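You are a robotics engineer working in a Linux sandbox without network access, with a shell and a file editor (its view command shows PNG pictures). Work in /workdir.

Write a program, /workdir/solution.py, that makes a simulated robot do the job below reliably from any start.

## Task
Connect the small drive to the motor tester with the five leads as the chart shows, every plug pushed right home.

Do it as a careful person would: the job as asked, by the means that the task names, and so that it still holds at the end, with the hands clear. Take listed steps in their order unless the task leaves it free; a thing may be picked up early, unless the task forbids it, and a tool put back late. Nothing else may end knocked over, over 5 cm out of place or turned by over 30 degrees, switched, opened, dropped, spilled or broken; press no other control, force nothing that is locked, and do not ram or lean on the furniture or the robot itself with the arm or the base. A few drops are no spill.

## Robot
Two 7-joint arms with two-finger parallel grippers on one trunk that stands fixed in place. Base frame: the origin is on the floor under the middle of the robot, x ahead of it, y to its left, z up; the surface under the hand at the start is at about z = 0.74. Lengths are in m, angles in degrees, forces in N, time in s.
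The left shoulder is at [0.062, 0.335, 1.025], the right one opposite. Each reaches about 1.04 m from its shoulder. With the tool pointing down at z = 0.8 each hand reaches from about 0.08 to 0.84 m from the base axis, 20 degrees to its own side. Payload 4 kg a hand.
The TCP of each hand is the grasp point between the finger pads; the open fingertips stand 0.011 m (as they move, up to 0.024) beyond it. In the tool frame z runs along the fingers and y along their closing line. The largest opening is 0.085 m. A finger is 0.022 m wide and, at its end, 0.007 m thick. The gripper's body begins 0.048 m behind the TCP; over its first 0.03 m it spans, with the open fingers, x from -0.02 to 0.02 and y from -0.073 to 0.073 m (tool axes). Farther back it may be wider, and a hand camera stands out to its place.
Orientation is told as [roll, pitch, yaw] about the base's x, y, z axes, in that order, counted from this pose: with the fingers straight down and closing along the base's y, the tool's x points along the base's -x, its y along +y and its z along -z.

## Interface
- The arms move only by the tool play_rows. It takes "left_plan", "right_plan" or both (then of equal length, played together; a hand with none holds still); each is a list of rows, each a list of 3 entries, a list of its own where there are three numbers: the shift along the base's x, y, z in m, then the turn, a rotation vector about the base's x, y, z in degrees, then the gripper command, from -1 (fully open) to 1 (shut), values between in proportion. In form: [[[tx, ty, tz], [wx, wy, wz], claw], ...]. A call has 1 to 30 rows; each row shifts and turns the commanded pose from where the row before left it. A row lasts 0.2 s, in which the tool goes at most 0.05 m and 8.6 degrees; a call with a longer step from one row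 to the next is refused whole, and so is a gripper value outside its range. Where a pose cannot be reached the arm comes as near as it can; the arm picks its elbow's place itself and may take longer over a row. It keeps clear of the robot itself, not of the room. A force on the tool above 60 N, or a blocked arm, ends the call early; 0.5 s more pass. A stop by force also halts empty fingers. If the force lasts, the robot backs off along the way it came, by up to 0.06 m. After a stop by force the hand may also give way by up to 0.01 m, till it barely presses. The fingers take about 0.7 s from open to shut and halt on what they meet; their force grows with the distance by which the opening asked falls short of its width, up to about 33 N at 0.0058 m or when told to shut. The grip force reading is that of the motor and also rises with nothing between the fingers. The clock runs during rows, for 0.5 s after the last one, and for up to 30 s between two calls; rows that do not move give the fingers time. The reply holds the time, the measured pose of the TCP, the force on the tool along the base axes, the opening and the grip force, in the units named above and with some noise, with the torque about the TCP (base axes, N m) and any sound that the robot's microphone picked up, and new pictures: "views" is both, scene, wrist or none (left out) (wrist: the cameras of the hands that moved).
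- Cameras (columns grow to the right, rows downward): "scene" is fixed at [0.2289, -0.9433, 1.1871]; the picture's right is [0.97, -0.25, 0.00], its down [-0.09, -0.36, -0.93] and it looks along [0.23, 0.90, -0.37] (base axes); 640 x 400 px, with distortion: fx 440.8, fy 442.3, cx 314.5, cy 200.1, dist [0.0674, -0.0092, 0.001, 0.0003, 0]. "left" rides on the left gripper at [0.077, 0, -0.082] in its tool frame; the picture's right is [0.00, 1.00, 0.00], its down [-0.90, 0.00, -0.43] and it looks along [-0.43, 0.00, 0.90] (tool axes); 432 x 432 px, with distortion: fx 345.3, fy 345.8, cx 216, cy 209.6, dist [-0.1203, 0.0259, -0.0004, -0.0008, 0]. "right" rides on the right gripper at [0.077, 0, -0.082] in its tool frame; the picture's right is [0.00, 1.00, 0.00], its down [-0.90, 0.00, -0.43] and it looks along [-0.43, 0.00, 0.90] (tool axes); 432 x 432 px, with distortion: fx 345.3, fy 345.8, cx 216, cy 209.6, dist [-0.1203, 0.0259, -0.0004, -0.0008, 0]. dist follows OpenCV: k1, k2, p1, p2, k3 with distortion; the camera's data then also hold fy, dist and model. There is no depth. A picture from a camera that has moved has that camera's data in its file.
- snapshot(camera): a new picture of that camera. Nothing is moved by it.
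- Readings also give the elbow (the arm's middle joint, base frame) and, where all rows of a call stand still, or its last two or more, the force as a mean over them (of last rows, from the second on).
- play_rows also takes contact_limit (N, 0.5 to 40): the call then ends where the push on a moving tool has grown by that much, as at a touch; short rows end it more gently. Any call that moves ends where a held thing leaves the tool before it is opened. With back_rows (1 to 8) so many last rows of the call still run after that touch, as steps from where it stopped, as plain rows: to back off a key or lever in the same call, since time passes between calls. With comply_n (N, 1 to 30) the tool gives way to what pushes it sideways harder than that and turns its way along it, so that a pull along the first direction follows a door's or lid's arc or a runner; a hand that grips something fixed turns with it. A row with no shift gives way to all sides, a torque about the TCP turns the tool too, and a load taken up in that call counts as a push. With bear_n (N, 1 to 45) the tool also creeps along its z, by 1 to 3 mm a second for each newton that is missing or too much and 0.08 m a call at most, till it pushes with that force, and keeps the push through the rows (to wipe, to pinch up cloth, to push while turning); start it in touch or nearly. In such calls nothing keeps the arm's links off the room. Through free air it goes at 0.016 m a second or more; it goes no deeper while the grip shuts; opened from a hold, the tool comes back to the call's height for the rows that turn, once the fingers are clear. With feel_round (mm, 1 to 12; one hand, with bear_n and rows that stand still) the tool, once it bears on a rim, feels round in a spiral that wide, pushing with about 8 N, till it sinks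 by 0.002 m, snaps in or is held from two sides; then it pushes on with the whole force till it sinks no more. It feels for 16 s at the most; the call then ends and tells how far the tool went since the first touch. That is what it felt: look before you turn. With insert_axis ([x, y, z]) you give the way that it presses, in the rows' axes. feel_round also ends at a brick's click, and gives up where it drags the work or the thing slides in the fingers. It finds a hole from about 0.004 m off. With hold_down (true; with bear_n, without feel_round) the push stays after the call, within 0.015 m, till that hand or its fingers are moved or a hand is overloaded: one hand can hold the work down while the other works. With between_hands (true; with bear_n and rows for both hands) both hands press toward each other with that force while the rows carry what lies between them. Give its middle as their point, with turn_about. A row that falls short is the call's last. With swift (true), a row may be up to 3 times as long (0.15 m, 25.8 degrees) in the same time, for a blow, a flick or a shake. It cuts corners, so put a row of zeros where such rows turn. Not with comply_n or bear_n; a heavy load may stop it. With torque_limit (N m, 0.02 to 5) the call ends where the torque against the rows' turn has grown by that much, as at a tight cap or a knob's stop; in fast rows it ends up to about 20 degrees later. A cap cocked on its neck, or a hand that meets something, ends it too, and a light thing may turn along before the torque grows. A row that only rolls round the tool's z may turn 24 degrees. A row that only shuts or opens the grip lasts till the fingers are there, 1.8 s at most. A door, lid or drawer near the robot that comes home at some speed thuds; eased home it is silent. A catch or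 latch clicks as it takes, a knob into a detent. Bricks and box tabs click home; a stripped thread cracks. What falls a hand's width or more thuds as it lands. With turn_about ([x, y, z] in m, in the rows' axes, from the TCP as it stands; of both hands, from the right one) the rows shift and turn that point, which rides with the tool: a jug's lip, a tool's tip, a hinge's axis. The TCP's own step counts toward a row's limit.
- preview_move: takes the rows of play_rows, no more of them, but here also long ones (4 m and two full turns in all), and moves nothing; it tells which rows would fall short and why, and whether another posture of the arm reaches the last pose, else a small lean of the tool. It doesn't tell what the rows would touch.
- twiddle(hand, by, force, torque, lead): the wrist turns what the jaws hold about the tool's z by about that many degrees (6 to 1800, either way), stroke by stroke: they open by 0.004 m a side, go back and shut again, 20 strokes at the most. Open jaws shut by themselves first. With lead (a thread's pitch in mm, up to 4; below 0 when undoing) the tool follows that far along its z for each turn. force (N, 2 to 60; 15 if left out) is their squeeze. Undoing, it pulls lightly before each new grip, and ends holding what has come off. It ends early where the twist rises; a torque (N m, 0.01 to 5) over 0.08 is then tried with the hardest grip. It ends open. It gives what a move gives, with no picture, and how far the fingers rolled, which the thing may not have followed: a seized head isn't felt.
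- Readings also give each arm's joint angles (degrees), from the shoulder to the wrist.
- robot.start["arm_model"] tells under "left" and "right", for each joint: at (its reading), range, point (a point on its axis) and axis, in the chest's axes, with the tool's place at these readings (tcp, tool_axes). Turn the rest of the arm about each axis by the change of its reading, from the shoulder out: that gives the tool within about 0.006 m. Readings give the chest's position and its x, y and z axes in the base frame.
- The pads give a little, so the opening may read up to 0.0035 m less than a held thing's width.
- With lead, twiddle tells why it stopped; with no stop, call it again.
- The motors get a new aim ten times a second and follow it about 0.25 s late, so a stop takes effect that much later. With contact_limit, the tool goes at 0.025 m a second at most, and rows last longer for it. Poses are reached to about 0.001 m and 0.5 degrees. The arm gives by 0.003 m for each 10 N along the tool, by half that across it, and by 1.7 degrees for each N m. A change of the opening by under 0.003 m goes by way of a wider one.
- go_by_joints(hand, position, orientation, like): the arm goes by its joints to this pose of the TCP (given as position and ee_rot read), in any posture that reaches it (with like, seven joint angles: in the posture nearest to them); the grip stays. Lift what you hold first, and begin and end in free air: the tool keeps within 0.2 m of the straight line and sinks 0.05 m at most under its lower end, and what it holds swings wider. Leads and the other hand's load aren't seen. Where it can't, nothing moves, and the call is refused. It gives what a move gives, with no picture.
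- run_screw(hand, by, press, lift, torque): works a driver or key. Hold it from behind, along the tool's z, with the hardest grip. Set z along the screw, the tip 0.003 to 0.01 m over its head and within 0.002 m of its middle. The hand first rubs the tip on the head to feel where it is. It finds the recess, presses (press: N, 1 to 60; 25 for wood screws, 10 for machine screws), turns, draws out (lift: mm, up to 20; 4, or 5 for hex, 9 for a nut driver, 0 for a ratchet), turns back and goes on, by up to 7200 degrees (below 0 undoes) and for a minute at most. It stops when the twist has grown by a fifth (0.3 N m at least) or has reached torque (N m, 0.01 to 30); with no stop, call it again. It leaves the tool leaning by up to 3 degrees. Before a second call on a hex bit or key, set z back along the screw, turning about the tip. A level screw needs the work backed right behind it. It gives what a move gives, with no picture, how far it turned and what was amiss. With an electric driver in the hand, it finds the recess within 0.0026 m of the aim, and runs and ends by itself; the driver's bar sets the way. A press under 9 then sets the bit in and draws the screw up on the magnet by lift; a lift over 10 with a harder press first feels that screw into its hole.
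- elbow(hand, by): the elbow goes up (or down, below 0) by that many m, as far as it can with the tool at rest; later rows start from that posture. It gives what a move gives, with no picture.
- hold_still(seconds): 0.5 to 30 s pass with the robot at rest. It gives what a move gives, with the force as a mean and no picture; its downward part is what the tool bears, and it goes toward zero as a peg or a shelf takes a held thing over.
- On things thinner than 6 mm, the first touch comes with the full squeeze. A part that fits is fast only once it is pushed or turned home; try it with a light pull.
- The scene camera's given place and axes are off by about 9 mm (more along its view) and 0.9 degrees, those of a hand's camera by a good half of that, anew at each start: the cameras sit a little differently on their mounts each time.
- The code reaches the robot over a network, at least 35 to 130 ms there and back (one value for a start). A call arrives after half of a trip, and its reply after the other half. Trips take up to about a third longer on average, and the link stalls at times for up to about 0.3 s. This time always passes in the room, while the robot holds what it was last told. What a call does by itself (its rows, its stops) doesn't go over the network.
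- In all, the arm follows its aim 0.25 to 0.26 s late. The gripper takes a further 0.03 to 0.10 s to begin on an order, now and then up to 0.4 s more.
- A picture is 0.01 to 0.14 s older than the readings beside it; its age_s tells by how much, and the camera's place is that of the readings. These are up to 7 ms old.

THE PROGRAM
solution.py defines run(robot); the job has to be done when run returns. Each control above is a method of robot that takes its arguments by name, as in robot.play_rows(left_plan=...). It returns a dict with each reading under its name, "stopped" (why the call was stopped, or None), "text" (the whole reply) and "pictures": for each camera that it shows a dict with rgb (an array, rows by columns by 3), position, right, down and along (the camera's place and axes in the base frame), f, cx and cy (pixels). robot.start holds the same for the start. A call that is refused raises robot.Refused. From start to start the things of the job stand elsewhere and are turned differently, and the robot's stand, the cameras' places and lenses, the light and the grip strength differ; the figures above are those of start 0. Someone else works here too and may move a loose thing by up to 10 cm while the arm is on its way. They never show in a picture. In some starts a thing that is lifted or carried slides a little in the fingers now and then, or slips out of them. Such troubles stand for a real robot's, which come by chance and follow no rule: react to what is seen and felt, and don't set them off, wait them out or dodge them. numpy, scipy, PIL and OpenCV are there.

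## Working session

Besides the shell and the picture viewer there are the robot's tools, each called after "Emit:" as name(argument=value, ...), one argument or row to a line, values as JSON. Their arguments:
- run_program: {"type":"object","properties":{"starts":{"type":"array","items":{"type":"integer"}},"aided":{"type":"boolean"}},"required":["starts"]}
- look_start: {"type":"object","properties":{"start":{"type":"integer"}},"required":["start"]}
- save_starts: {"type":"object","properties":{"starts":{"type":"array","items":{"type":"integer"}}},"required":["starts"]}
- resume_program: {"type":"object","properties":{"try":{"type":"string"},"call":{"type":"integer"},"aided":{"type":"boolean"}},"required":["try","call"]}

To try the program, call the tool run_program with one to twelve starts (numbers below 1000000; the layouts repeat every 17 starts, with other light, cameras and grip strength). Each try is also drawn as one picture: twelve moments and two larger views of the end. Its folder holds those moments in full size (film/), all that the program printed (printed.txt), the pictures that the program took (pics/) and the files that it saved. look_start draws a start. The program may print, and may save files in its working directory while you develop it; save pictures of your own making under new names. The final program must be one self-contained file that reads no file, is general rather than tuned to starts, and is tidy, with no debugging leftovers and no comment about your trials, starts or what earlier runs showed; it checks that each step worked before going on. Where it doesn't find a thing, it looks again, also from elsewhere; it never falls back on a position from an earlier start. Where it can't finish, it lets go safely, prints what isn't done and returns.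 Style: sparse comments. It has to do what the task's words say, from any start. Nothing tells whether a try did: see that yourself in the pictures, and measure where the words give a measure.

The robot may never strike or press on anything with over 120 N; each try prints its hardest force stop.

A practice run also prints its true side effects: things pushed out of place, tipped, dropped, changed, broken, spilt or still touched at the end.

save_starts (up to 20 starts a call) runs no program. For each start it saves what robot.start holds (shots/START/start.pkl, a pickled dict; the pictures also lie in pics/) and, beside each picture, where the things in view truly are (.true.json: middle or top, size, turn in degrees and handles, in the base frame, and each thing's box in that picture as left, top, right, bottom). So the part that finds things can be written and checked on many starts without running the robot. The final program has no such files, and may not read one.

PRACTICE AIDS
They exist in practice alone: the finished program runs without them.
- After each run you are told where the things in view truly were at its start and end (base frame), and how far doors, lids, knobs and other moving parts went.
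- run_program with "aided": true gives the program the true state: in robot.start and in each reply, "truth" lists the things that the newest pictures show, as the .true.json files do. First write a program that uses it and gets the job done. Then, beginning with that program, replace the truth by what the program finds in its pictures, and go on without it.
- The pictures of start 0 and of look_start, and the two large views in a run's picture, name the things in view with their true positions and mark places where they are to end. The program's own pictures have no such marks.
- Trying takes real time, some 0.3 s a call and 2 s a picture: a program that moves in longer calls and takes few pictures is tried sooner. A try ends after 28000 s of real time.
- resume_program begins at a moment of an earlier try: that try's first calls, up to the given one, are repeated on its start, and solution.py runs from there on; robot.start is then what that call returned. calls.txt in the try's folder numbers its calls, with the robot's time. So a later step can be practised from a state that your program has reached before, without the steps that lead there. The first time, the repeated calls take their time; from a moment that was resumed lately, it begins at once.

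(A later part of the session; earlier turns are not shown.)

Emit:
run_program(
  starts=[3000,3001,3002,3003,3004,3005,3006,3007,3008,3009,3010,3011],
)

```text
start 3000: the program ran to its end; ended at 728 s after 269 calls; force stops 0; side effects: none; picture: runs/030_start3000/film.png
truly, at the start (base frame, m): blue lead middle [0.403, 0.049, 0.743]; blue plug middle [0.403, 0.331, 0.747], turned 0.0 degrees; blue plug middle [0.403, -0.233, 0.747], turned 180.0 degrees; white lead middle [0.445, -0.077, 0.743]; white plug middle [0.443, 0.203, 0.747], turned 0.0 degrees; white plug middle [0.447, -0.356, 0.747], turned -180.0 degrees; red lead middle [0.498, 0.036, 0.743]; red plug middle [0.51, 0.317, 0.747], turned -2.0 degrees; red plug middle [0.488, -0.246, 0.747], turned 178.0 degrees; green lead middle [0.621, 0.053, 0.744]; green plug middle [0.629, 0.332, 0.747], turned -13.0 degrees; green plug middle [0.625, -0.228, 0.747], turned 177.0 degrees; yellow lead middle [0.632, 0.127, 0.745]; yellow plug middle [0.702, 0.399, 0.747], turned -24.0 degrees; yellow plug middle [0.58, -0.148, 0.748], turned 164.0 degrees
truly, at the end (base frame, m): blue lead middle [0.51, 0.032, 0.769]; blue plug middle [0.646, 0.15, 0.796], turned -90.0 degrees; blue plug middle [0.646, -0.105, 0.796], turned -90.0 degrees; white lead middle [0.517, -0.089, 0.765]; white plug middle [0.643, 0.06, 0.796], turned -90.0 degrees; white plug middle [0.643, -0.24, 0.796], turned -90.0 degrees; red lead middle [0.538, 0.049, 0.766]; red plug middle [0.646, 0.24, 0.796], turned -89.0 degrees; red plug middle [0.646, -0.15, 0.796], turned -90.0 degrees; green lead middle [0.536, 0.031, 0.775]; green plug middle [0.646, 0.105, 0.796], turned -90.0 degrees;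 green plug middle [0.646, -0.06, 0.796], turned 91.0 degrees; yellow lead middle [0.544, 0.009, 0.77]; yellow plug middle [0.646, 0.195, 0.796], turned -90.0 degrees; yellow plug middle [0.646, -0.195, 0.796], turned 89.0 degrees
All five leads are connected as the chart shows, and every plug is home.

start 3001: the program ran to its end; ended at 690 s after 270 calls; force stops 0; side effects: none; picture: runs/030_start3001/film.png
truly, at the start (base frame, m): blue lead middle [0.351, -0.096, 0.743]; blue plug middle [0.353, 0.186, 0.747], turned 0.0 degrees; blue plug middle [0.35, -0.378, 0.747], turned 180.0 degrees; white lead middle [0.407, -0.143, 0.743]; white plug middle [0.402, 0.137, 0.747], turned 1.0 degrees; white plug middle [0.412, -0.422, 0.747], turned -179.0 degrees; red lead middle [0.452, -0.037, 0.743]; red plug middle [0.481, 0.244, 0.747], turned -6.0 degrees; red plug middle [0.424, -0.317, 0.747], turned 174.0 degrees; green lead middle [0.49, -0.185, 0.743]; green plug middle [0.49, 0.097, 0.747], turned 0.0 degrees; green plug middle [0.489, -0.467, 0.747], turned 180.0 degrees; yellow lead middle [0.593, -0.113, 0.743]; yellow plug middle [0.587, 0.169, 0.747], turned 1.0 degrees; yellow plug middle [0.598, -0.395, 0.747], turned -179.0 degrees; wiring chart middle [0.893, -0.15, 0.963], turned -90.0 degrees
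truly, at the end (base frame, m): blue lead middle [0.458, -0.12, 0.77]; blue plug middle [0.596, 0.0, 0.796], turned -90.0 degrees; blue plug middle [0.596, -0.255, 0.796], turned -89.0 degrees; white lead middle [0.464, -0.238, 0.772]; white plug middle [0.593, -0.09, 0.796], turned -90.0 degrees; white plug middle [0.593, -0.39, 0.797], turned -89.0 degrees; red lead middle [0.491, -0.105, 0.767]; red plug middle [0.596, 0.09, 0.796], turned -90.0 degrees; red plug middle [0.596, -0.3, 0.796], turned -90.0 degrees; green lead middle [0.457, -0.152, 0.768]; green plug middle [0.596, -0.045, 0.796], turned 150.0 degrees; green plug middle [0.596, -0.21, 0.796], turned -90.0 degrees; yellow lead middle [0.493, -0.151, 0.765]; yellow plug middle [0.596, 0.045, 0.796], turned -90.0 degrees; yellow plug middle [0.596, -0.345, 0.796], turned -90.0 degrees
All five leads are connected as the chart shows, and every plug is home.

start 3002: the program ran to its end; ended at 661 s after 260 calls; force stops 0; side effects: none; picture: runs/030_start3002/film.png
truly, at the start (base frame, m): blue lead middle [0.336, 0.074, 0.745]; blue plug middle [0.343, 0.356, 0.747], turned 0.0 degrees; blue plug middle [0.335, -0.207, 0.747], turned -171.0 degrees; white lead middle [0.36, -0.037, 0.743]; white plug middle [0.325, 0.235, 0.747], turned -4.0 degrees; white plug middle [0.399, -0.311, 0.747], turned -173.0 degrees; red lead middle [0.44, 0.1, 0.743]; red plug middle [0.425, 0.382, 0.747], turned 3.0 degrees; red plug middle [0.456, -0.181, 0.747], turned -177.0 degrees; green lead middle [0.502, 0.063, 0.743]; green plug middle [0.495, 0.345, 0.747], turned 1.0 degrees; green plug middle [0.508, -0.219, 0.747], turned -179.0 degrees; yellow lead middle [0.565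, 0.098, 0.743]; yellow plug middle [0.56, 0.38, 0.747], turned 1.0 degrees; yellow plug middle [0.571, -0.184, 0.747], turned -179.0 degrees
truly, at the end (base frame, m): blue lead middle [0.457, 0.028, 0.771]; blue plug middle [0.596, 0.15, 0.796], turned -90.0 degrees; blue plug middle [0.596, -0.105, 0.796], turned -90.0 degrees; white lead middle [0.464, -0.086, 0.774]; white plug middle [0.593, 0.06, 0.796], turned -90.0 degrees; white plug middle [0.593, -0.24, 0.797], turned -90.0 degrees; red lead middle [0.491, 0.045, 0.765]; red plug middle [0.596, 0.24, 0.796], turned -90.0 degrees; red plug middle [0.596, -0.15, 0.796], turned -90.0 degrees; green lead middle [0.452, 0.021, 0.766]; green plug middle [0.596, 0.105, 0.796], turned -90.0 degrees; green plug middle [0.596, -0.06, 0.796], turned -90.0 degrees; yellow lead middle [0.493, -0.002, 0.765]; yellow plug middle [0.596, 0.195, 0.796], turned -90.0 degrees; yellow plug middle [0.596, -0.195, 0.796], turned -90.0 degrees
All five leads are connected as the chart shows, and every plug is home.

start 3003: the program ran to its end; ended at 665 s after 262 calls; force stops 0; side effects: none; picture: runs/030_start3003/film.png
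truly, at the start (base frame, m): blue lead middle [0.328, -0.027, 0.743]; blue plug middle [0.326, 0.255, 0.747], turned 0.0 degrees; blue plug middle [0.33, -0.309, 0.747], turned -180.0 degrees; white lead middle [0.421, 0.0, 0.743]; white plug middle [0.431, 0.279, 0.747], turned -2.0 degrees; white plug middle [0.411, -0.28, 0.747], turned 178.0 degrees; red lead middle [0.402, 0.087, 0.743]; red plug middle [0.427, 0.368, 0.747], turned -6.0 degrees; red plug middle [0.38, -0.195, 0.747], turned 175.0 degrees; green lead middle [0.537, -0.131, 0.743]; green plug middle [0.496, 0.148, 0.747], turned 8.0 degrees; green plug middle [0.578, -0.409, 0.747], turned -174.0 degrees; yellow lead middle [0.547, 0.015, 0.744]; yellow plug middle [0.559, 0.297, 0.747], turned -3.0 degrees; yellow plug middle [0.509, -0.263, 0.748], turned 163.0 degrees
truly, at the end (base frame, m): blue lead middle [0.458, -0.021, 0.77]; blue plug middle [0.596, 0.1, 0.796], turned -90.0 degrees; blue plug middle [0.596, -0.155, 0.796], turned -89.0 degrees; white lead middle [0.465, -0.135, 0.768]; white plug middle [0.593, 0.01, 0.796], turned -90.0 degrees; white plug middle [0.593, -0.29, 0.795], turned -90.0 degrees; red lead middle [0.49, -0.005, 0.768]; red plug middle [0.596, 0.19, 0.796], turned -90.0 degrees; red plug middle [0.596, -0.2, 0.796], turned -90.0 degrees; green lead middle [0.464, -0.065, 0.768]; green plug middle [0.596, 0.055, 0.796], turned 91.0 degrees; green plug middle [0.596, -0.11, 0.796], turned -90.0 degrees; yellow lead middle [0.491, -0.053, 0.766]; yellow plug middle [0.596, 0.145, 0.796], turned -90.0 degrees; yellow plug middle [0.596, -0.245, 0.796], turned -90.0 degrees
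All five leads are connected as the chart shows, and every plug is home.

start 3004: the program ran to its end; ended at 757 s after 297 calls; force stops 0; side effects: none; picture: runs/030_start3004/film.png
truly, at the start (base frame, m): blue lead middle [0.321, -0.05, 0.743]; blue plug middle [0.324, 0.232, 0.747], turned -1.0 degrees; blue plug middle [0.318, -0.332, 0.747], turned 179.0 degrees; white lead middle [0.344, -0.131, 0.743]; white plug middle [0.352, 0.148, 0.747], turned -2.0 degrees; white plug middle [0.336, -0.41, 0.747], turned 178.0 degrees; red lead middle [0.392, 0.051, 0.743]; red plug middle [0.392, 0.333, 0.747], turned 0.0 degrees; red plug middle [0.393, -0.231, 0.747], turned -180.0 degrees; green lead middle [0.487, -0.063, 0.743]; green plug middle [0.443, 0.214, 0.747], turned 10.0 degrees; green plug middle [0.546, -0.337, 0.747], turned -173.0 degrees; yellow lead middle [0.536, 0.054, 0.744]; yellow plug middle [0.59, 0.331, 0.747], turned -12.0 degrees; yellow plug middle [0.462, -0.217, 0.748], turned 160.0 degrees
truly, at the end (base frame, m): blue lead middle [0.408, -0.027, 0.767]; blue plug middle [0.546, 0.1, 0.796], turned -90.0 degrees; blue plug middle [0.546, -0.155, 0.796], turned -90.0 degrees; white lead middle [0.417, -0.13, 0.765]; white plug middle [0.543, 0.01, 0.795], turned -90.0 degrees; white plug middle [0.543, -0.29, 0.795], turned -90.0 degrees; red lead middle [0.441, -0.005, 0.767]; red plug middle [0.546, 0.19, 0.796], turned -90.0 degrees; red plug middle [0.546, -0.2, 0.796], turned -90.0 degrees; green lead middle [0.413, -0.066, 0.766]; green plug middle [0.546, 0.055, 0.796], turned -90.0 degrees; green plug middle [0.546, -0.11, 0.796], turned -90.0 degrees; yellow lead middle [0.442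, -0.05, 0.764]; yellow plug middle [0.546, 0.145, 0.796], turned -90.0 degrees; yellow plug middle [0.546, -0.245, 0.796], turned -90.0 degrees
All five leads are connected as the chart shows, and every plug is home.

start 3005: the program ran to its end; ended at 667 s after 264 calls; force stops 0; side effects: none; picture: runs/030_start3005/film.png
truly, at the start (base frame, m): blue lead middle [0.376, 0.107, 0.743]; blue plug middle [0.383, 0.389, 0.747], turned -2.0 degrees; blue plug middle [0.368, -0.175, 0.747], turned 178.0 degrees; white lead middle [0.433, -0.098, 0.743]; white plug middle [0.454, 0.18, 0.747], turned -5.0 degrees; white plug middle [0.412, -0.377, 0.747], turned 175.0 degrees; red lead middle [0.487, 0.086, 0.744]; red plug middle [0.509, 0.366, 0.747], turned -7.0 degrees; red plug middle [0.46, -0.194, 0.747], turned 165.0 degrees; green lead middle [0.554, -0.083, 0.743]; green plug middle [0.594, 0.195, 0.747], turned -9.0 degrees; green plug middle [0.504, -0.36, 0.747], turned 172.0 degrees; yellow lead middle [0.504, 0.082, 0.745]; yellow plug middle [0.455, 0.36, 0.747], turned 9.0 degrees; yellow plug middle [0.559, -0.194, 0.748], turned -161.0 degrees; wiring chart middle [0.893, 0.0, 0.963], turned -90.0 degrees
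truly, at the end (base frame, m): blue lead middle [0.459, 0.032, 0.769]; blue plug middle [0.596, 0.15, 0.796], turned -90.0 degrees; blue plug middle [0.596, -0.105, 0.796], turned -90.0 degrees; white lead middle [0.464, -0.087, 0.771]; white plug middle [0.593, 0.06, 0.795], turned -90.0 degrees; white plug middle [0.593, -0.24, 0.796], turned -90.0 degrees; red lead middle [0.487, 0.044, 0.777]; red plug middle [0.596, 0.24, 0.796], turned -90.0 degrees; red plug middle [0.596, -0.15, 0.796], turned -90.0 degrees; green lead middle [0.46, -0.003, 0.766]; green plug middle [0.596, 0.105, 0.796], turned 91.0 degrees; green plug middle [0.596, -0.06, 0.796], turned -90.0 degrees; yellow lead middle [0.492, -0.001, 0.765]; yellow plug middle [0.596, 0.195, 0.796], turned -90.0 degrees; yellow plug middle [0.596, -0.195, 0.796], turned -90.0 degrees
All five leads are connected as the chart shows, and every plug is home.

start 3006: the program ran to its end; ended at 1634 s after 601 calls; force stops 0; side effects: none; picture: runs/030_start3006/film.png
truly, at the start (base frame, m): blue lead middle [0.284, 0.023, 0.743]; blue plug middle [0.27, 0.304, 0.747], turned 3.0 degrees; blue plug middle [0.298, -0.259, 0.747], turned -177.0 degrees; white lead middle [0.424, -0.055, 0.744]; white plug middle [0.469, 0.22, 0.748], turned -15.0 degrees; white plug middle [0.387, -0.332, 0.747], turned 172.0 degrees; red lead middle [0.39, 0.107, 0.743]; red plug middle [0.392, 0.389, 0.747], turned 0.0 degrees; red plug middle [0.388, -0.175, 0.747], turned 180.0 degrees; green lead middle [0.545, -0.118, 0.743]; green plug middle [0.548, 0.164, 0.747], turned -1.0 degrees; green plug middle [0.542, -0.4, 0.747], turned 179.0 degrees; yellow lead middle [0.458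, 0.02, 0.743]; yellow plug middle [0.451, 0.301, 0.747], turned -6.0 degrees; yellow plug middle [0.466, -0.262, 0.747], turned -179.0 degrees
truly, at the end (base frame, m): blue lead middle [0.409, 0.024, 0.766]; blue plug middle [0.546, 0.15, 0.796], turned -90.0 degrees; blue plug middle [0.546, -0.105, 0.796], turned -90.0 degrees; white lead middle [0.405, -0.052, 0.757]; white plug middle [0.543, 0.06, 0.796], turned -91.0 degrees; white plug middle [0.303, -0.289, 0.748], turned 175.0 degrees; red lead middle [0.441, 0.045, 0.764]; red plug middle [0.546, 0.24, 0.796], turned -90.0 degrees; red plug middle [0.546, -0.15, 0.796], turned -90.0 degrees; green lead middle [0.407, -0.004, 0.771]; green plug middle [0.546, 0.105, 0.796], turned -125.0 degrees; green plug middle [0.546, -0.06, 0.796], turned -90.0 degrees; yellow lead middle [0.441, 0.005, 0.768]; yellow plug middle [0.546, 0.195, 0.796], turned -90.0 degrees; yellow plug middle [0.546, -0.195, 0.796], turned -90.0 degrees
Not finished: too many attempts in a row failed. Not plugged in: white at the drive.

start 3007: the program ran to its end; ended at 759 s after 299 calls; force stops 0; side effects: none; picture: runs/030_start3007/film.png
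truly, at the start (base frame, m): blue lead middle [0.474, -0.011, 0.744]; blue plug middle [0.426, 0.266, 0.747], turned 10.0 degrees; blue plug middle [0.519, -0.289, 0.748], turned -175.0 degrees; white lead middle [0.54, -0.066, 0.743]; white plug middle [0.596, 0.206, 0.747], turned -10.0 degrees; white plug middle [0.47, -0.335, 0.747], turned 168.0 degrees; red lead middle [0.505, -0.009, 0.745]; red plug middle [0.487, 0.271, 0.747], turned 4.0 degrees; red plug middle [0.562, -0.283, 0.747], turned -159.0 degrees; green lead middle [0.556, -0.112, 0.75]; green plug middle [0.566, 0.158, 0.748], turned 14.0 degrees; green plug middle [0.551, -0.377, 0.749], turned -151.0 degrees; yellow lead middle [0.637, -0.063, 0.743]; yellow plug middle [0.64, 0.219, 0.747], turned -1.0 degrees; yellow plug middle [0.633, -0.345, 0.747], turned 179.0 degrees
truly, at the end (base frame, m): blue lead middle [0.512, -0.097, 0.765]; blue plug middle [0.646, 0.05, 0.796], turned -90.0 degrees; blue plug middle [0.646, -0.205, 0.796], turned -90.0 degrees; white lead middle [0.54, -0.15, 0.769]; white plug middle [0.643, -0.039, 0.796], turned -91.0 degrees; white plug middle [0.644, -0.34, 0.795], turned -90.0 degrees; red lead middle [0.541, -0.056, 0.767]; red plug middle [0.646, 0.14, 0.796], turned -99.0 degrees; red plug middle [0.646, -0.25, 0.796], turned -90.0 degrees; green lead middle [0.504, -0.103, 0.767]; green plug middle [0.646, 0.005, 0.796], turned -90.0 degrees; green plug middle [0.646, -0.16, 0.796], turned -90.0 degrees; yellow lead middle [0.542, -0.101, 0.765]; yellow plug middle [0.646, 0.095, 0.796], turned -90.0 degrees; yellow plug middle [0.646, -0.295, 0.796], turned -90.0 degrees
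All five leads are connected as the chart shows, and every plug is home.

start 3008: the program ran to its end; ended at 660 s after 263 calls; force stops 0; side effects: none; picture: runs/030_start3008/film.png
truly, at the start (base frame, m): blue lead middle [0.391, 0.088, 0.743]; blue plug middle [0.439, 0.366, 0.747], turned -10.0 degrees; blue plug middle [0.343, -0.19, 0.747], turned 170.0 degrees; white lead middle [0.484, 0.1, 0.743]; white plug middle [0.492, 0.372, 0.747], turned 15.0 degrees; white plug middle [0.468, -0.17, 0.747], turned -165.0 degrees; red lead middle [0.511, -0.105, 0.743]; red plug middle [0.592, 0.165, 0.747], turned -16.0 degrees; red plug middle [0.448, -0.379, 0.747], turned 173.0 degrees; green lead middle [0.472, -0.049, 0.746]; green plug middle [0.465, 0.232, 0.747], turned -7.0 degrees; green plug middle [0.501, -0.329, 0.747], turned -178.0 degrees; yellow lead middle [0.556, 0.079, 0.745]; yellow plug middle [0.593, 0.359, 0.747], turned -7.0 degrees; yellow plug middle [0.516, -0.2, 0.747], turned 172.0 degrees
truly, at the end (base frame, m): blue lead middle [0.458, 0.029, 0.77]; blue plug middle [0.596, 0.15, 0.796], turned -90.0 degrees; blue plug middle [0.596, -0.105, 0.796], turned -91.0 degrees; white lead middle [0.484, -0.058, 0.768]; white plug middle [0.593, 0.06, 0.796], turned -90.0 degrees; white plug middle [0.593, -0.24, 0.796], turned -92.0 degrees; red lead middle [0.492, 0.037, 0.765]; red plug middle [0.596, 0.24, 0.796], turned -90.0 degrees; red plug middle [0.596, -0.15, 0.796], turned -90.0 degrees; green lead middle [0.456, -0.009, 0.767]; green plug middle [0.596, 0.105, 0.796], turned -90.0 degrees; green plug middle [0.596, -0.06, 0.796], turned -90.0 degrees; yellow lead middle [0.49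, 0.003, 0.768]; yellow plug middle [0.596, 0.195, 0.796], turned -90.0 degrees; yellow plug middle [0.596, -0.195, 0.796], turned -101.0 degrees
All five leads are connected as the chart shows, and every plug is home.

start 3009: the program ran to its end; ended at 644 s after 258 calls; force stops 0; side effects: none; picture: runs/030_start3009/film.png
truly, at the start (base frame, m): blue lead middle [0.313, 0.021, 0.743]; blue plug middle [0.313, 0.303, 0.747], turned 0.0 degrees; blue plug middle [0.314, -0.261, 0.747], turned -180.0 degrees; white lead middle [0.408, -0.173, 0.743]; white plug middle [0.368, 0.104, 0.747], turned 9.0 degrees; white plug middle [0.456, -0.448, 0.747], turned -169.0 degrees; red lead middle [0.46, -0.193, 0.743]; red plug middle [0.42, 0.087, 0.747], turned 6.0 degrees; red plug middle [0.501, -0.472, 0.747], turned -173.0 degrees; green lead middle [0.427, -0.073, 0.743]; green plug middle [0.394, 0.206, 0.747], turned 4.0 degrees; green plug middle [0.495, -0.346, 0.748], turned -159.0 degrees; yellow lead middle [0.482, 0.014, 0.744]; yellow plug middle [0.511, 0.294, 0.747], turned -5.0 degrees; yellow plug middle [0.416, -0.258, 0.752], turned 156.0 degrees
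truly, at the end (base frame, m): blue lead middle [0.422, -0.088, 0.769]; blue plug middle [0.546, 0.05, 0.796], turned -90.0 degrees; blue plug middle [0.546, -0.205, 0.796], turned -90.0 degrees; white lead middle [0.435, -0.153, 0.767]; white plug middle [0.543, -0.04, 0.796], turned -90.0 degrees; white plug middle [0.544, -0.34, 0.796], turned -90.0 degrees; red lead middle [0.435, -0.06, 0.767]; red plug middle [0.546, 0.14, 0.796], turned -90.0 degrees; red plug middle [0.546, -0.25, 0.796], turned -90.0 degrees; green lead middle [0.416, -0.091, 0.764]; green plug middle [0.546, 0.005, 0.796], turned -90.0 degrees; green plug middle [0.546, -0.16, 0.796], turned -89.0 degrees; yellow lead middle [0.45, -0.096, 0.765]; yellow plug middle [0.546, 0.095, 0.796], turned -90.0 degrees; yellow plug middle [0.546, -0.295, 0.796], turned -90.0 degrees
All five leads are connected as the chart shows, and every plug is home.

start 3010: the program ran to its end; ended at 811 s after 299 calls; force stops 0; side effects: none; picture: runs/030_start3010/film.png
truly, at the start (base frame, m): blue lead middle [0.323, -0.088, 0.743]; blue plug middle [0.31, 0.193, 0.747], turned 1.0 degrees; blue plug middle [0.339, -0.37, 0.747], turned -177.0 degrees; white lead middle [0.291, 0.027, 0.743]; white plug middle [0.303, 0.307, 0.747], turned -3.0 degrees; white plug middle [0.279, -0.252, 0.747], turned 178.0 degrees; red lead middle [0.468, 0.104, 0.743]; red plug middle [0.424, 0.382, 0.747], turned 4.0 degrees; red plug middle [0.516, -0.174, 0.747], turned -171.0 degrees; green lead middle [0.444, 0.007, 0.744]; green plug middle [0.505, 0.277, 0.747], turned -28.0 degrees; green plug middle [0.435, -0.274, 0.747], turned 179.0 degrees; yellow lead middle [0.523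, -0.068, 0.743]; yellow plug middle [0.517, 0.214, 0.747], turned 1.0 degrees; yellow plug middle [0.529, -0.35, 0.747], turned -179.0 degrees; wiring chart middle [0.843, 0.0, 0.963], turned -90.0 degrees
truly, at the end (base frame, m): blue lead middle [0.407, 0.024, 0.77]; blue plug middle [0.546, 0.15, 0.796], turned -90.0 degrees; blue plug middle [0.546, -0.105, 0.796], turned -90.0 degrees; white lead middle [0.415, -0.088, 0.769]; white plug middle [0.543, 0.06, 0.795], turned -90.0 degrees; white plug middle [0.544, -0.24, 0.796], turned -90.0 degrees; red lead middle [0.44, 0.045, 0.765]; red plug middle [0.545, 0.24, 0.796], turned -90.0 degrees; red plug middle [0.546, -0.15, 0.796], turned -90.0 degrees; green lead middle [0.402, 0.021, 0.765]; green plug middle [0.546, 0.105, 0.796], turned -90.0 degrees; green plug middle [0.546, -0.06, 0.796], turned -90.0 degrees; yellow lead middle [0.441, -0.002, 0.767]; yellow plug middle [0.546, 0.195, 0.796], turned -91.0 degrees; yellow plug middle [0.546, -0.195, 0.796], turned -90.0 degrees
All five leads are connected as the chart shows, and every plug is home.

start 3011: the program ran to its end; ended at 701 s after 272 calls; force stops 0; side effects: none; picture: runs/030_start3011/film.png
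truly, at the start (base frame, m): blue lead middle [0.35, -0.024, 0.743]; blue plug middle [0.365, 0.258, 0.747], turned -3.0 degrees; blue plug middle [0.335, -0.305, 0.747], turned 177.0 degrees; white lead middle [0.457, -0.234, 0.743]; white plug middle [0.439, 0.045, 0.747], turned 5.0 degrees; white plug middle [0.486, -0.512, 0.747], turned -174.0 degrees; red lead middle [0.408, -0.032, 0.743]; red plug middle [0.404, 0.248, 0.747], turned 7.0 degrees; red plug middle [0.434, -0.306, 0.747], turned -159.0 degrees; green lead middle [0.585, -0.009, 0.743]; green plug middle [0.605, 0.273, 0.747], turned -4.0 degrees; green plug middle [0.565, -0.29, 0.747], turned 176.0 degrees; yellow lead middle [0.509, -0.136, 0.744]; yellow plug middle [0.566, 0.14, 0.747], turned -12.0 degrees; yellow plug middle [0.449, -0.411, 0.748], turned 166.0 degrees
truly, at the end (base frame, m): blue lead middle [0.458, -0.075, 0.769]; blue plug middle [0.596, 0.05, 0.796], turned -90.0 degrees; blue plug middle [0.596, -0.205, 0.796], turned -90.0 degrees; white lead middle [0.467, -0.178, 0.766]; white plug middle [0.593, -0.04, 0.797], turned -90.0 degrees; white plug middle [0.593, -0.339, 0.796], turned -90.0 degrees; red lead middle [0.489, -0.056, 0.774]; red plug middle [0.596, 0.14, 0.796], turned -90.0 degrees; red plug middle [0.596, -0.25, 0.796], turned -90.0 degrees; green lead middle [0.464, -0.114, 0.766]; green plug middle [0.596, 0.005, 0.796], turned -91.0 degrees; green plug middle [0.596, -0.16, 0.796], turned 90.0 degrees; yellow lead middle [0.491, -0.1, 0.765]; yellow plug middle [0.596, 0.095, 0.796], turned -90.0 degrees; yellow plug middle [0.596, -0.295, 0.796], turned -90.0 degrees
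All five leads are connected as the chart shows, and every plug is home.
```

View /workdir/runs/030_start3006/film.png

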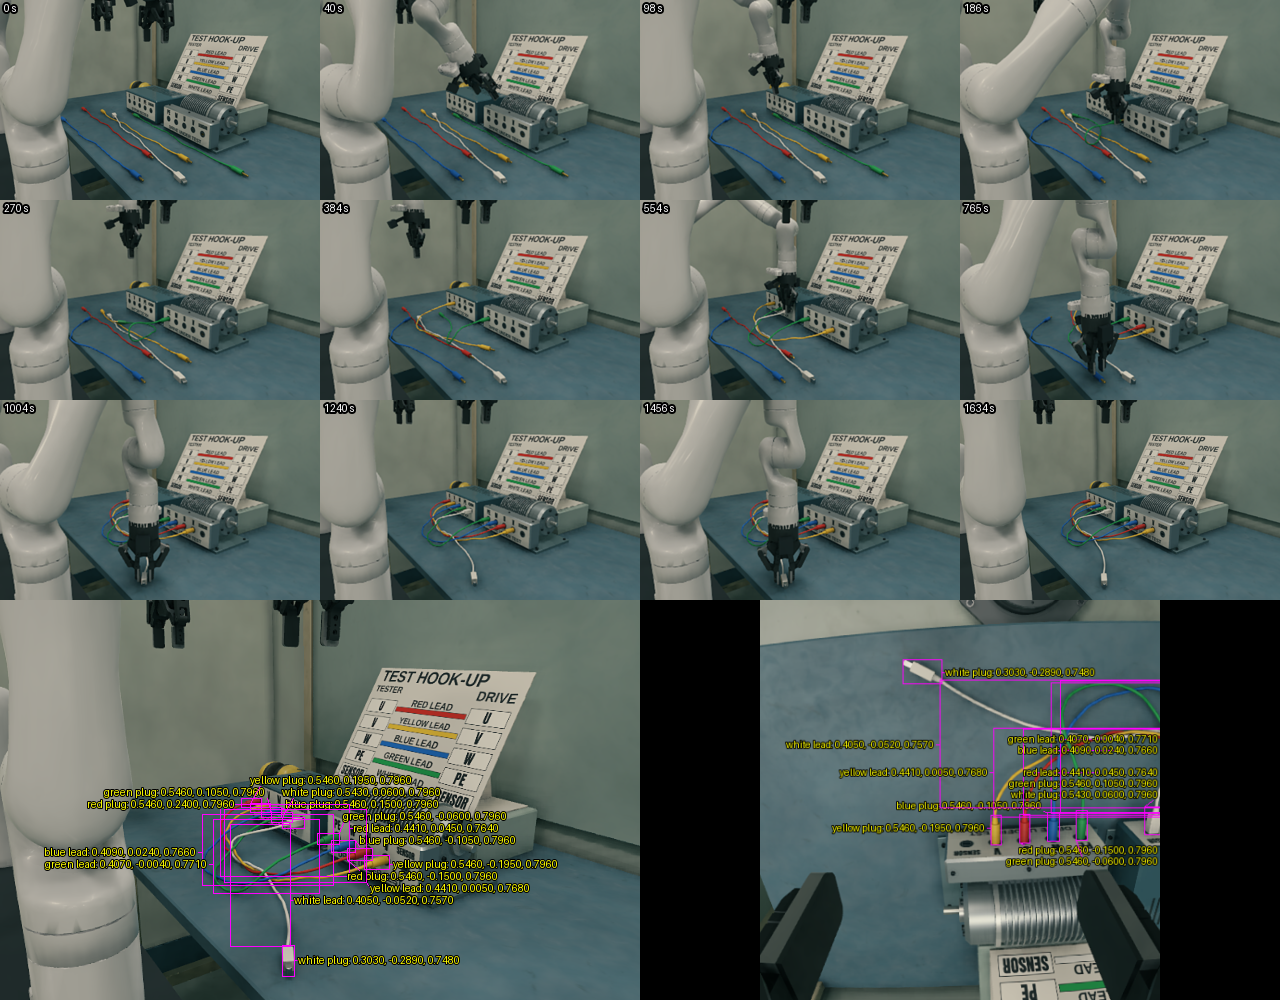

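```bash
cd /workdir && ls runs/030_start3006 && ls runs/030_start3006/pics | grep png | wc -l && cat dev/sheet.py && cut -c1-170 runs/030_start3006/calls.txt | sed -n 1,30p
```

```text
calls.txt
film
film.png
pics
printed.txt
solution.py
165
import sys,glob,cv2,numpy as np,os
run,a,b=sys.argv[1],int(sys.argv[2]),int(sys.argv[3]); h=sys.argv[4] if len(sys.argv)>4 else '*'
ims=[]
for f in sorted(glob.glob(f'{run}/pics/*_{h}.png')):
    n=int(os.path.basename(f).split('_')[0])
    if a<=n<=b and 'scene' not in f:
        im=cv2.resize(cv2.imread(f)[::-1,::-1],(250,250),interpolation=cv2.INTER_AREA); cv2.putText(im,os.path.basename(f)[:5],(3,245),0,0.5,(255,255,255),1); ims.append(im)
while len(ims)%7: ims.append(0*ims[0])
cv2.imwrite('/tmp/a.png',np.vstack([np.hstack(ims[i:i+7]) for i in range(0,len(ims),7)]))
1 1.0 s play_rows
2 2.3 s play_rows
3 4.3 s play_rows
4 7.5 s play_rows
5 9.8 s play_rows
6 12.2 s play_rows
7 16.1 s play_rows
8 19.4 s play_rows
9 22.5 s play_rows
10 25.6 s play_rows
11 28.0 s play_rows
12 30.2 s play_rows
13 33.1 s play_rows
14 37.1 s play_rows
15 40.3 s play_rows
16 43.3 s play_rows
17 46.5 s play_rows
18 48.9 s play_rows
19 52.4 s play_rows
20 55.0 s play_rows
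21 55.1 s snapshot
22 55.2 s snapshot
23 67.8 s play_rows
24 69.2 s play_rows
25 72.0 s play_rows
26 75.3 s play_rows
27 86.8 s play_rows
28 88.6 s play_rows
29 88.7 s snapshot
30 88.8 s snapshot
```

```bash
cd /workdir && ls runs/030_start3006/pics | grep png | tr '\n' ' ' | cut -c1-2400; python3 dev/sheet.py runs/030_start3006 40 95
```

```text
000_left.png 000_right.png 000_scene.png 003_left.png 004_right.png 007_left.png 008_left.png 010_left.png 011_left.png 013_left.png 014_left.png 017_right.png 019_right.png 020_right.png 022_right.png 023_right.png 025_right.png 026_right.png 029_left.png 030_right.png 040_left.png 041_right.png 051_left.png 052_right.png 062_left.png 063_right.png 064_right.png 066_right.png 076_right.png 089_left.png 090_right.png 099_left.png 100_right.png 109_left.png 110_right.png 119_left.png 120_right.png 121_left.png 122_left.png 131_left.png 144_left.png 145_right.png 153_left.png 154_right.png 163_left.png 164_right.png 165_left.png 166_left.png 175_left.png 187_left.png 188_right.png 189_right.png 190_right.png 199_right.png 210_left.png 211_right.png 212_left.png 214_left.png 222_left.png 235_left.png 236_right.png 237_left.png 238_left.png 247_left.png 260_left.png 261_right.png 262_right.png 263_right.png 272_right.png 284_left.png 285_right.png 286_right.png 287_right.png 299_left.png 300_right.png 301_right.png 302_right.png 315_left.png 316_right.png 317_right.png 318_right.png 327_right.png 339_left.png 340_right.png 341_left.png 342_left.png 350_left.png 362_left.png 363_right.png 364_right.png 365_right.png 376_left.png 377_right.png 385_left.png 386_right.png 387_right.png 388_right.png 400_left.png 401_right.png 402_right.png 403_right.png 414_left.png 415_right.png 416_right.png 417_right.png 430_left.png 431_right.png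 438_left.png 439_right.png 447_left.png 448_right.png 455_left.png 456_right.png 464_left.png 465_right.png 466_right.png 467_right.png 478_left.png 479_right.png 480_right.png 481_right.png 494_left.png 495_right.png 496_right.png 497_right.png 508_left.png 510_right.png 517_left.png 518_right.png 519_right.png 520_right.png 532_left.png 533_right.png 534_right.png 536_right.png 547_left.png 548_right.png 549_right.png 550_right.png 562_left.png 563_right.png 571_left.png 572_right.png 573_right.png 574_right.png 585_left.png 586_right.png 587_right.png 588_right.png 600_left.png 601_right.png 602_right.png 603_right.png 614_left.png 615_right.png 623_left.png 624_right.png 631_left.png 632_right.png 633_right.png 634_right.png 645_left.png 646_right.png 647_right.png 648_right.png 
```

View /tmp/a.png

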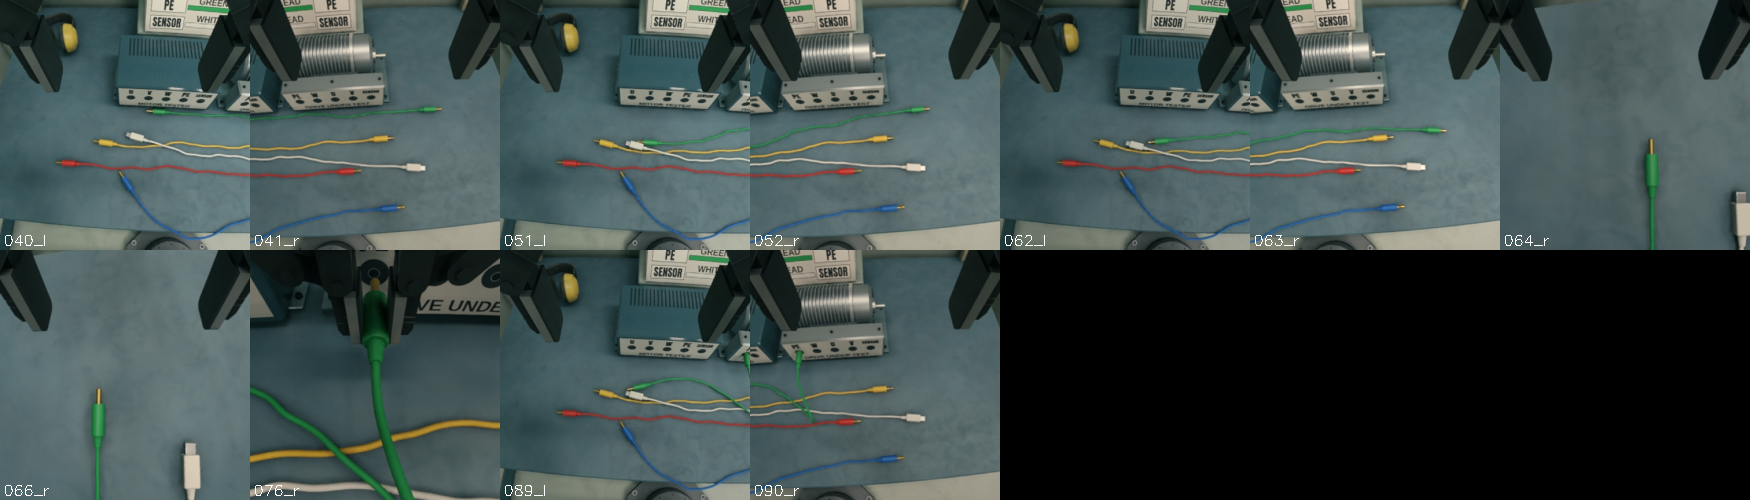

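```bash
cd /workdir && python3 dev/sheet.py runs/030_start3006 187 403
```

```text
(no output)
```

View /tmp/a.png

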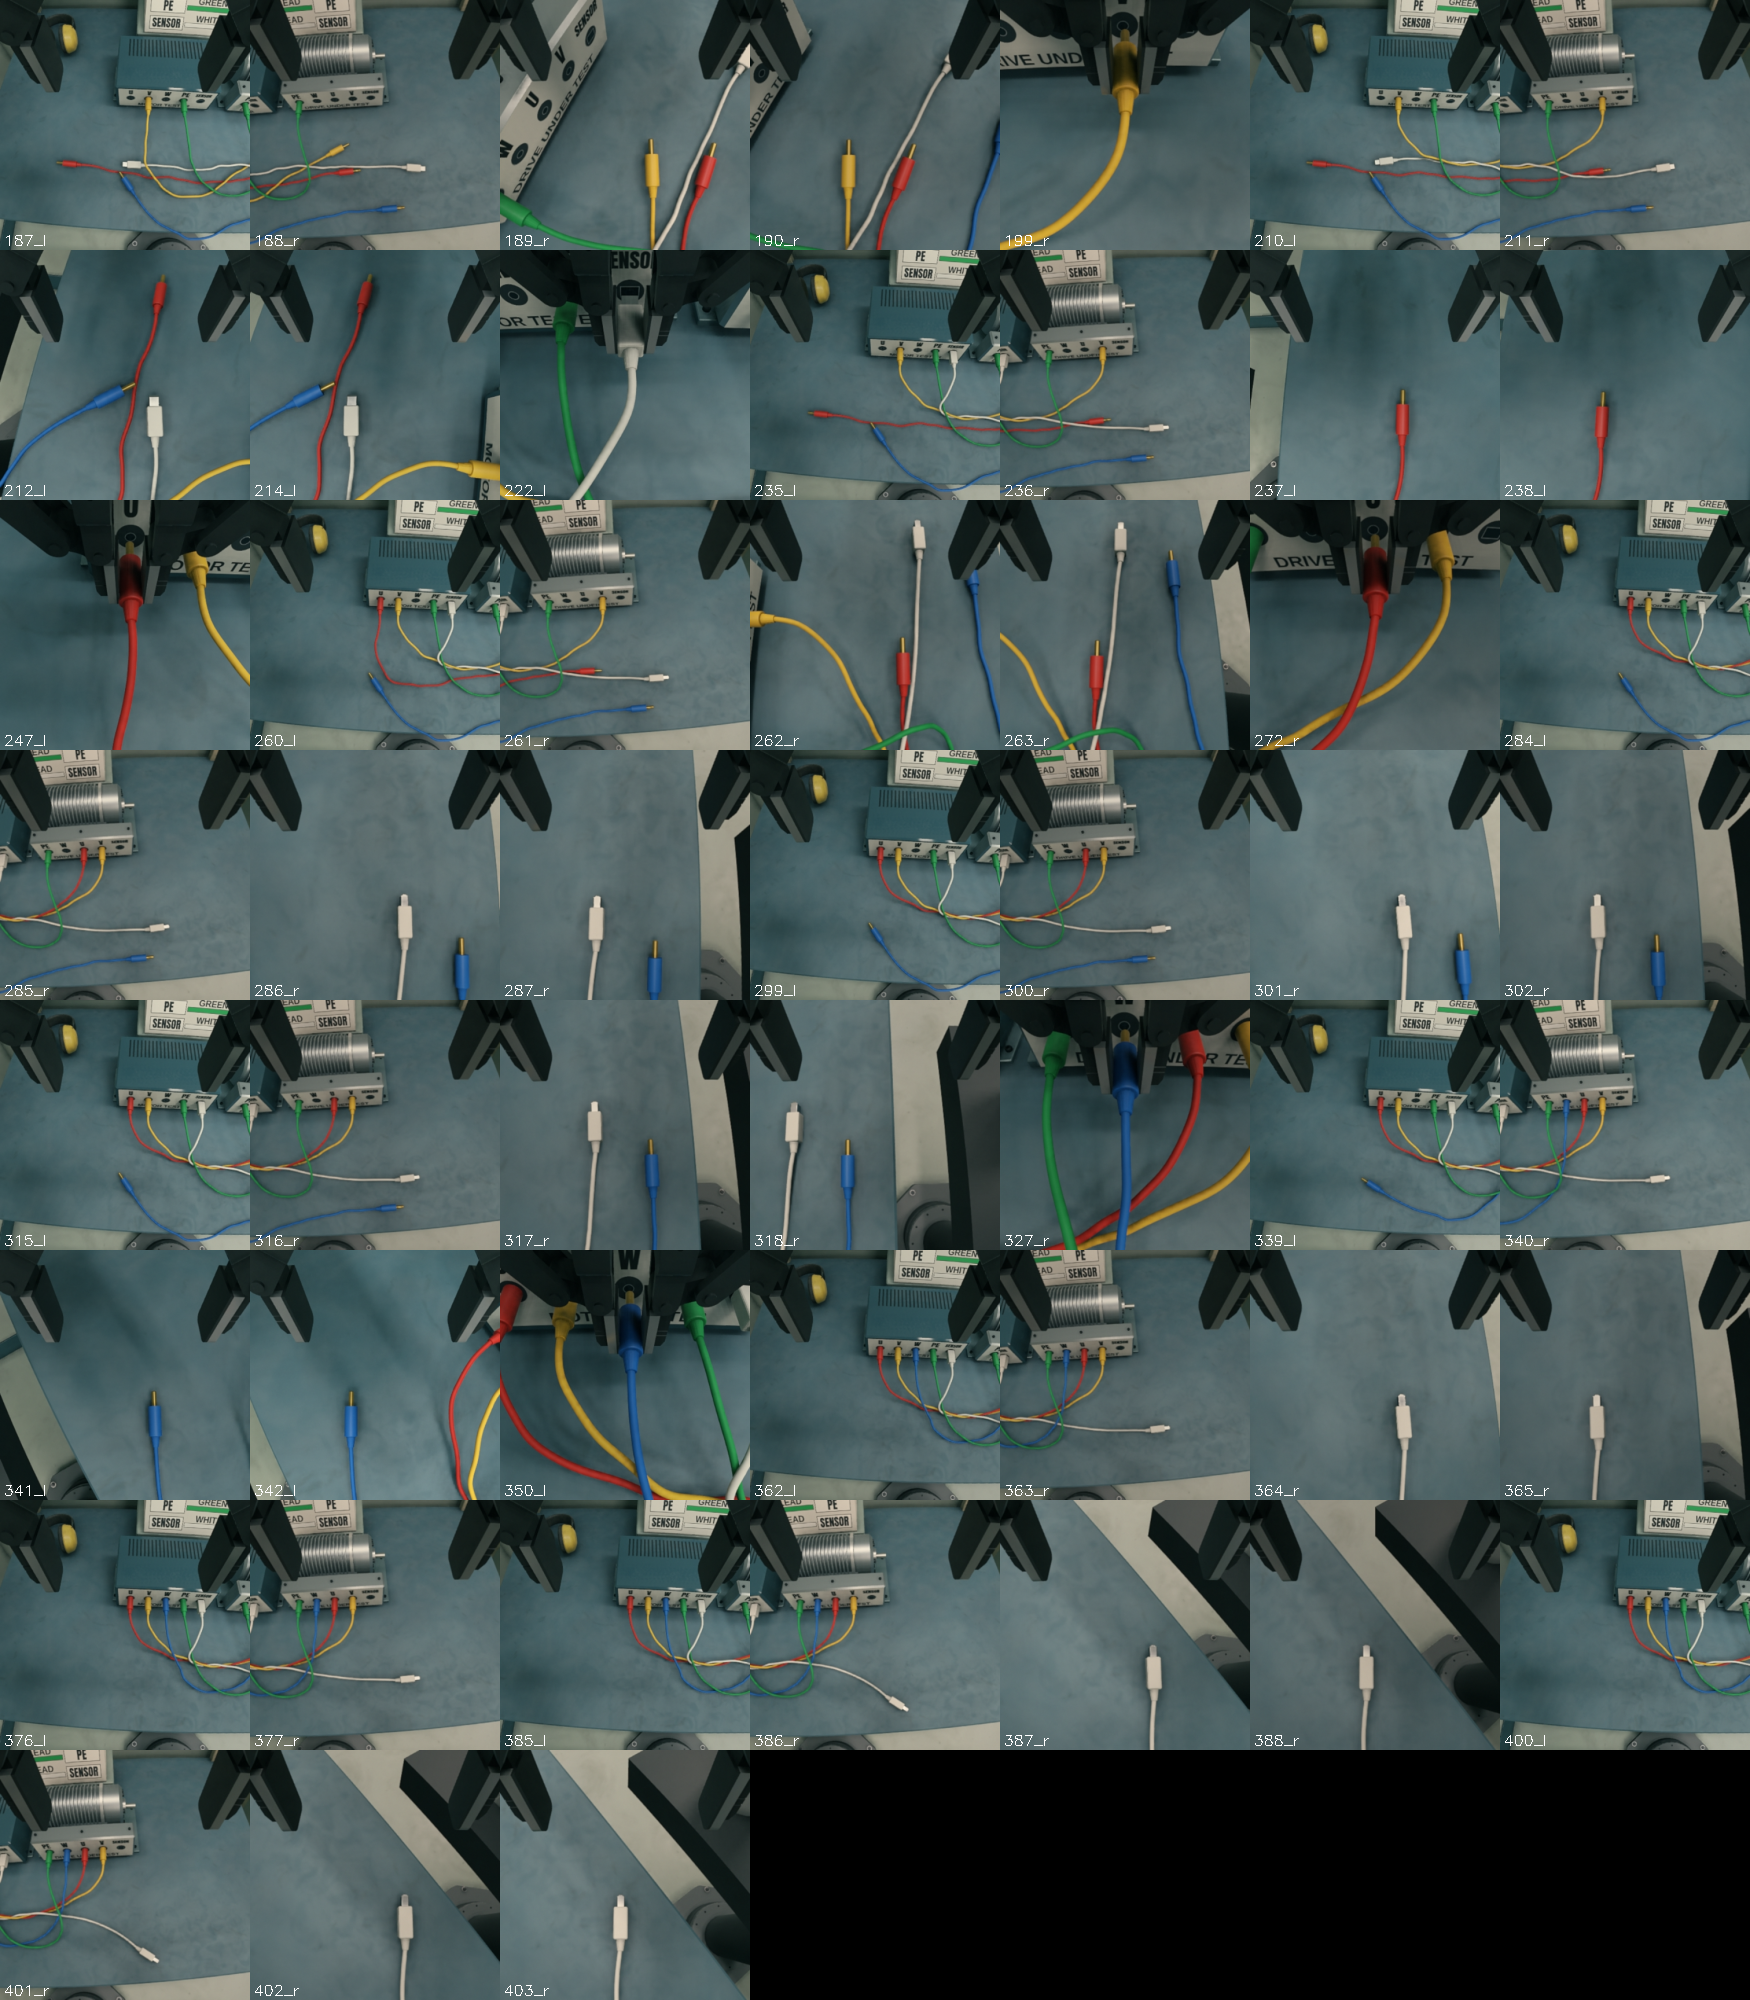

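```bash
cd /workdir && ls runs/030_start3006/film && python3 - <<'E'
import cv2,numpy as np
R='runs/030_start3006/pics/'
def crop(n,x,y,h=40):
    im=cv2.imread(R+n)[::-1,::-1]
    return cv2.resize(im[y-h:y+h,x-h:x+h],(440,440),interpolation=cv2.INTER_CUBIC)
a=[crop('222_left.png',222,80),crop('212_left.png',267,285),crop('214_left.png',175,285),crop('286_right.png',267,285)]
b=[crop('287_right.png',167,285),crop('318_right.png',77,208),crop('317_right.png',163,208),crop('402_right.png',268,285)]
a[0]=cv2.convertScaleAbs(a[0],alpha=2.5)
cv2.imwrite('/tmp/a.png',np.vstack([np.hstack(a),np.hstack(b)]))
E
ls dev shots | head -80; cat shots/0/pics/*scene*.true.json | head -60
```

```text
00_0s.png
01_40s.png
02_98s.png
03_186s.png
04_270s.png
05_384s.png
06_554s.png
07_765s.png
08_1004s.png
09_1240s.png
10_1456s.png
11_1634s.png
dev:
ba0.py
base.py
build.sh
cal0_left.pkl
cal0_right.pkl
col.py
dragstat.py
e1.py
e2.py
e3.py
e4.py
e5.py
ed.py
ends.py
final_v7.py
final_v9.py
inject.py
lay.py
lib.py
liftstat.py
log.sh
maps.py
mk_rounds.py
mkset.py
mont.py
mont2.py
mv.sh
odd.sh
open.pkl
prep.py
probe.py
rec.py
rect0.py
rounds.pkl
scene0.png
scene1.png
scene2.png
seq.sh
set_009_start1.pkl
set_009_start15.pkl
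set_009_start4.pkl
set_009_start6.pkl
sheet.py
show.py
sum.py
surv.pkl
t_all.py
t_bench.py
t_cal.py
t_cal2.py
t_cal3.py
t_cal4.py
t_chart.py
t_cl.py
t_col.py
t_cov.py
t_edge.py
t_force.py
t_hold.py
t_ord.py
t_pin.py
t_res.py
t_rounds.py
t_shape.py
t_sit.py
t_y.py
t_y2.py
t_y3.py
wrist0.png
wrist1.png
wrist2.png
x_drag.py
x_lean.py
x_snag.py

shots:
0
1
10
{"time_s": 0.0, "things": [{"name": "blue lead", "centre": [0.313, 0.021, 0.743], "corners": [[0.313, 0.273, 0.747], [0.314, -0.231, 0.747], [0.314, -0.231, 0.747], [0.313, 0.273, 0.747]], "top_z": 0.747, "box": [234, 182, 261, 274]}, {"name": "blue plug", "centre": [0.313, 0.303, 0.747], "size": [0.015, 0.015, 0.064], "yaw": 0.0, "tilt": 90, "foot_top_z": [0.74, 0.755], "box": [231, 175, 237, 184]}, {"name": "blue plug", "centre": [0.314, -0.261, 0.747], "size": [0.015, 0.015, 0.064], "yaw": -180.0, "tilt": 90, "foot_top_z": [0.74, 0.755], "box": [257, 273, 268, 295]}, {"name": "white lead", "centre": [0.408, -0.173, 0.743], "corners": [[0.372, 0.077, 0.747], [0.45, -0.421, 0.747], [0.45, -0.421, 0.747], [0.372, 0.077, 0.747]], "top_z": 0.747, "box": [265, 207, 367, 329]}, {"name": "white plug", "centre": [0.368, 0.104, 0.747], "size": [0.017, 0.015, 0.059], "yaw": 9.0, "tilt": 90, "foot_top_z": [0.74, 0.755], "box": [258, 198, 268, 209]}, {"name": "white plug", "centre": [0.456, -0.448, 0.747], "size": [0.017, 0.015, 0.059], "yaw": -169.0, "tilt": 90, "foot_top_z": [0.74, 0.755], "box": [365, 326, 392, 356]}, {"name": "red lead", "centre": [0.46, -0.193, 0.743], "corners": [[0.423, 0.057, 0.747], [0.497, -0.442, 0.747], [0.497, -0.442, 0.747], [0.423, 0.057, 0.747]], "top_z": 0.747, "box": [287, 208, 401, 332]}, {"name": "red plug", "centre": [0.42, 0.087, 0.747], "size": [0.015, 0.015, 0.064], "yaw": 6.0, "tilt": 90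, "foot_top_z": [0.74, 0.755], "box": [280, 198, 290, 210]}, {"name": "red plug", "centre": [0.501, -0.472, 0.747], "size": [0.015, 0.015, 0.064], "yaw": -173.0, "tilt": 90, "foot_top_z": [0.74, 0.755], "box": [399, 331, 427, 363]}, {"name": "green lead", "centre": [0.427, -0.073, 0.743], "corners": [[0.396, 0.176, 0.747], [0.484, -0.318, 0.749], [0.484, -0.318, 0.749], [0.396, 0.176, 0.747]], "top_z": 0.749, "box": [269, 192, 363, 287]}, {"name": "green plug", "centre": [0.394, 0.206, 0.747], "size": [0.015, 0.015, 0.064], "yaw": 4.0, "tilt": 90, "foot_top_z": [0.74, 0.755], "box": [263, 184, 271, 194]}, {"name": "green plug", "centre": [0.495, -0.346, 0.748], "size": [0.015, 0.015, 0.064], "yaw": -159.0, "tilt": 88, "foot_top_z": [0.739, 0.757], "box": [362, 286, 390, 308]}, {"name": "yellow lead", "centre": [0.482, 0.014, 0.744], "corners": [[0.428, -0.231, 0.752], [0.428, -0.231, 0.752], [0.509, 0.264, 0.747], [0.509, 0.264, 0.747]], "top_z": 0.752, "box": [302, 178, 328, 263]}, {"name": "yellow plug", "centre": [0.511, 0.294, 0.747], "size": [0.015, 0.015, 0.064], "yaw": -5.0, "tilt": 90, "foot_top_z": [0.74, 0.755], "box": [298, 171, 304, 180]}, {"name": "yellow plug", "centre": [0.416, -0.258, 0.752], "size": [0.015, 0.015, 0.064], "yaw": 156.0, "tilt": 90, "foot_top_z": [0.744, 0.76], "box": [312, 263, 323, 284]}, {"name": "wiring chart", "centre": [0.843, -0.1, 0.963], "size": [0.42, 0.178, 0.265], "yaw": -90.0, "tilt": 0, "foot_top_z": [0.83, 1.095], "box": [405, 52, 616, 228]}]}
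```

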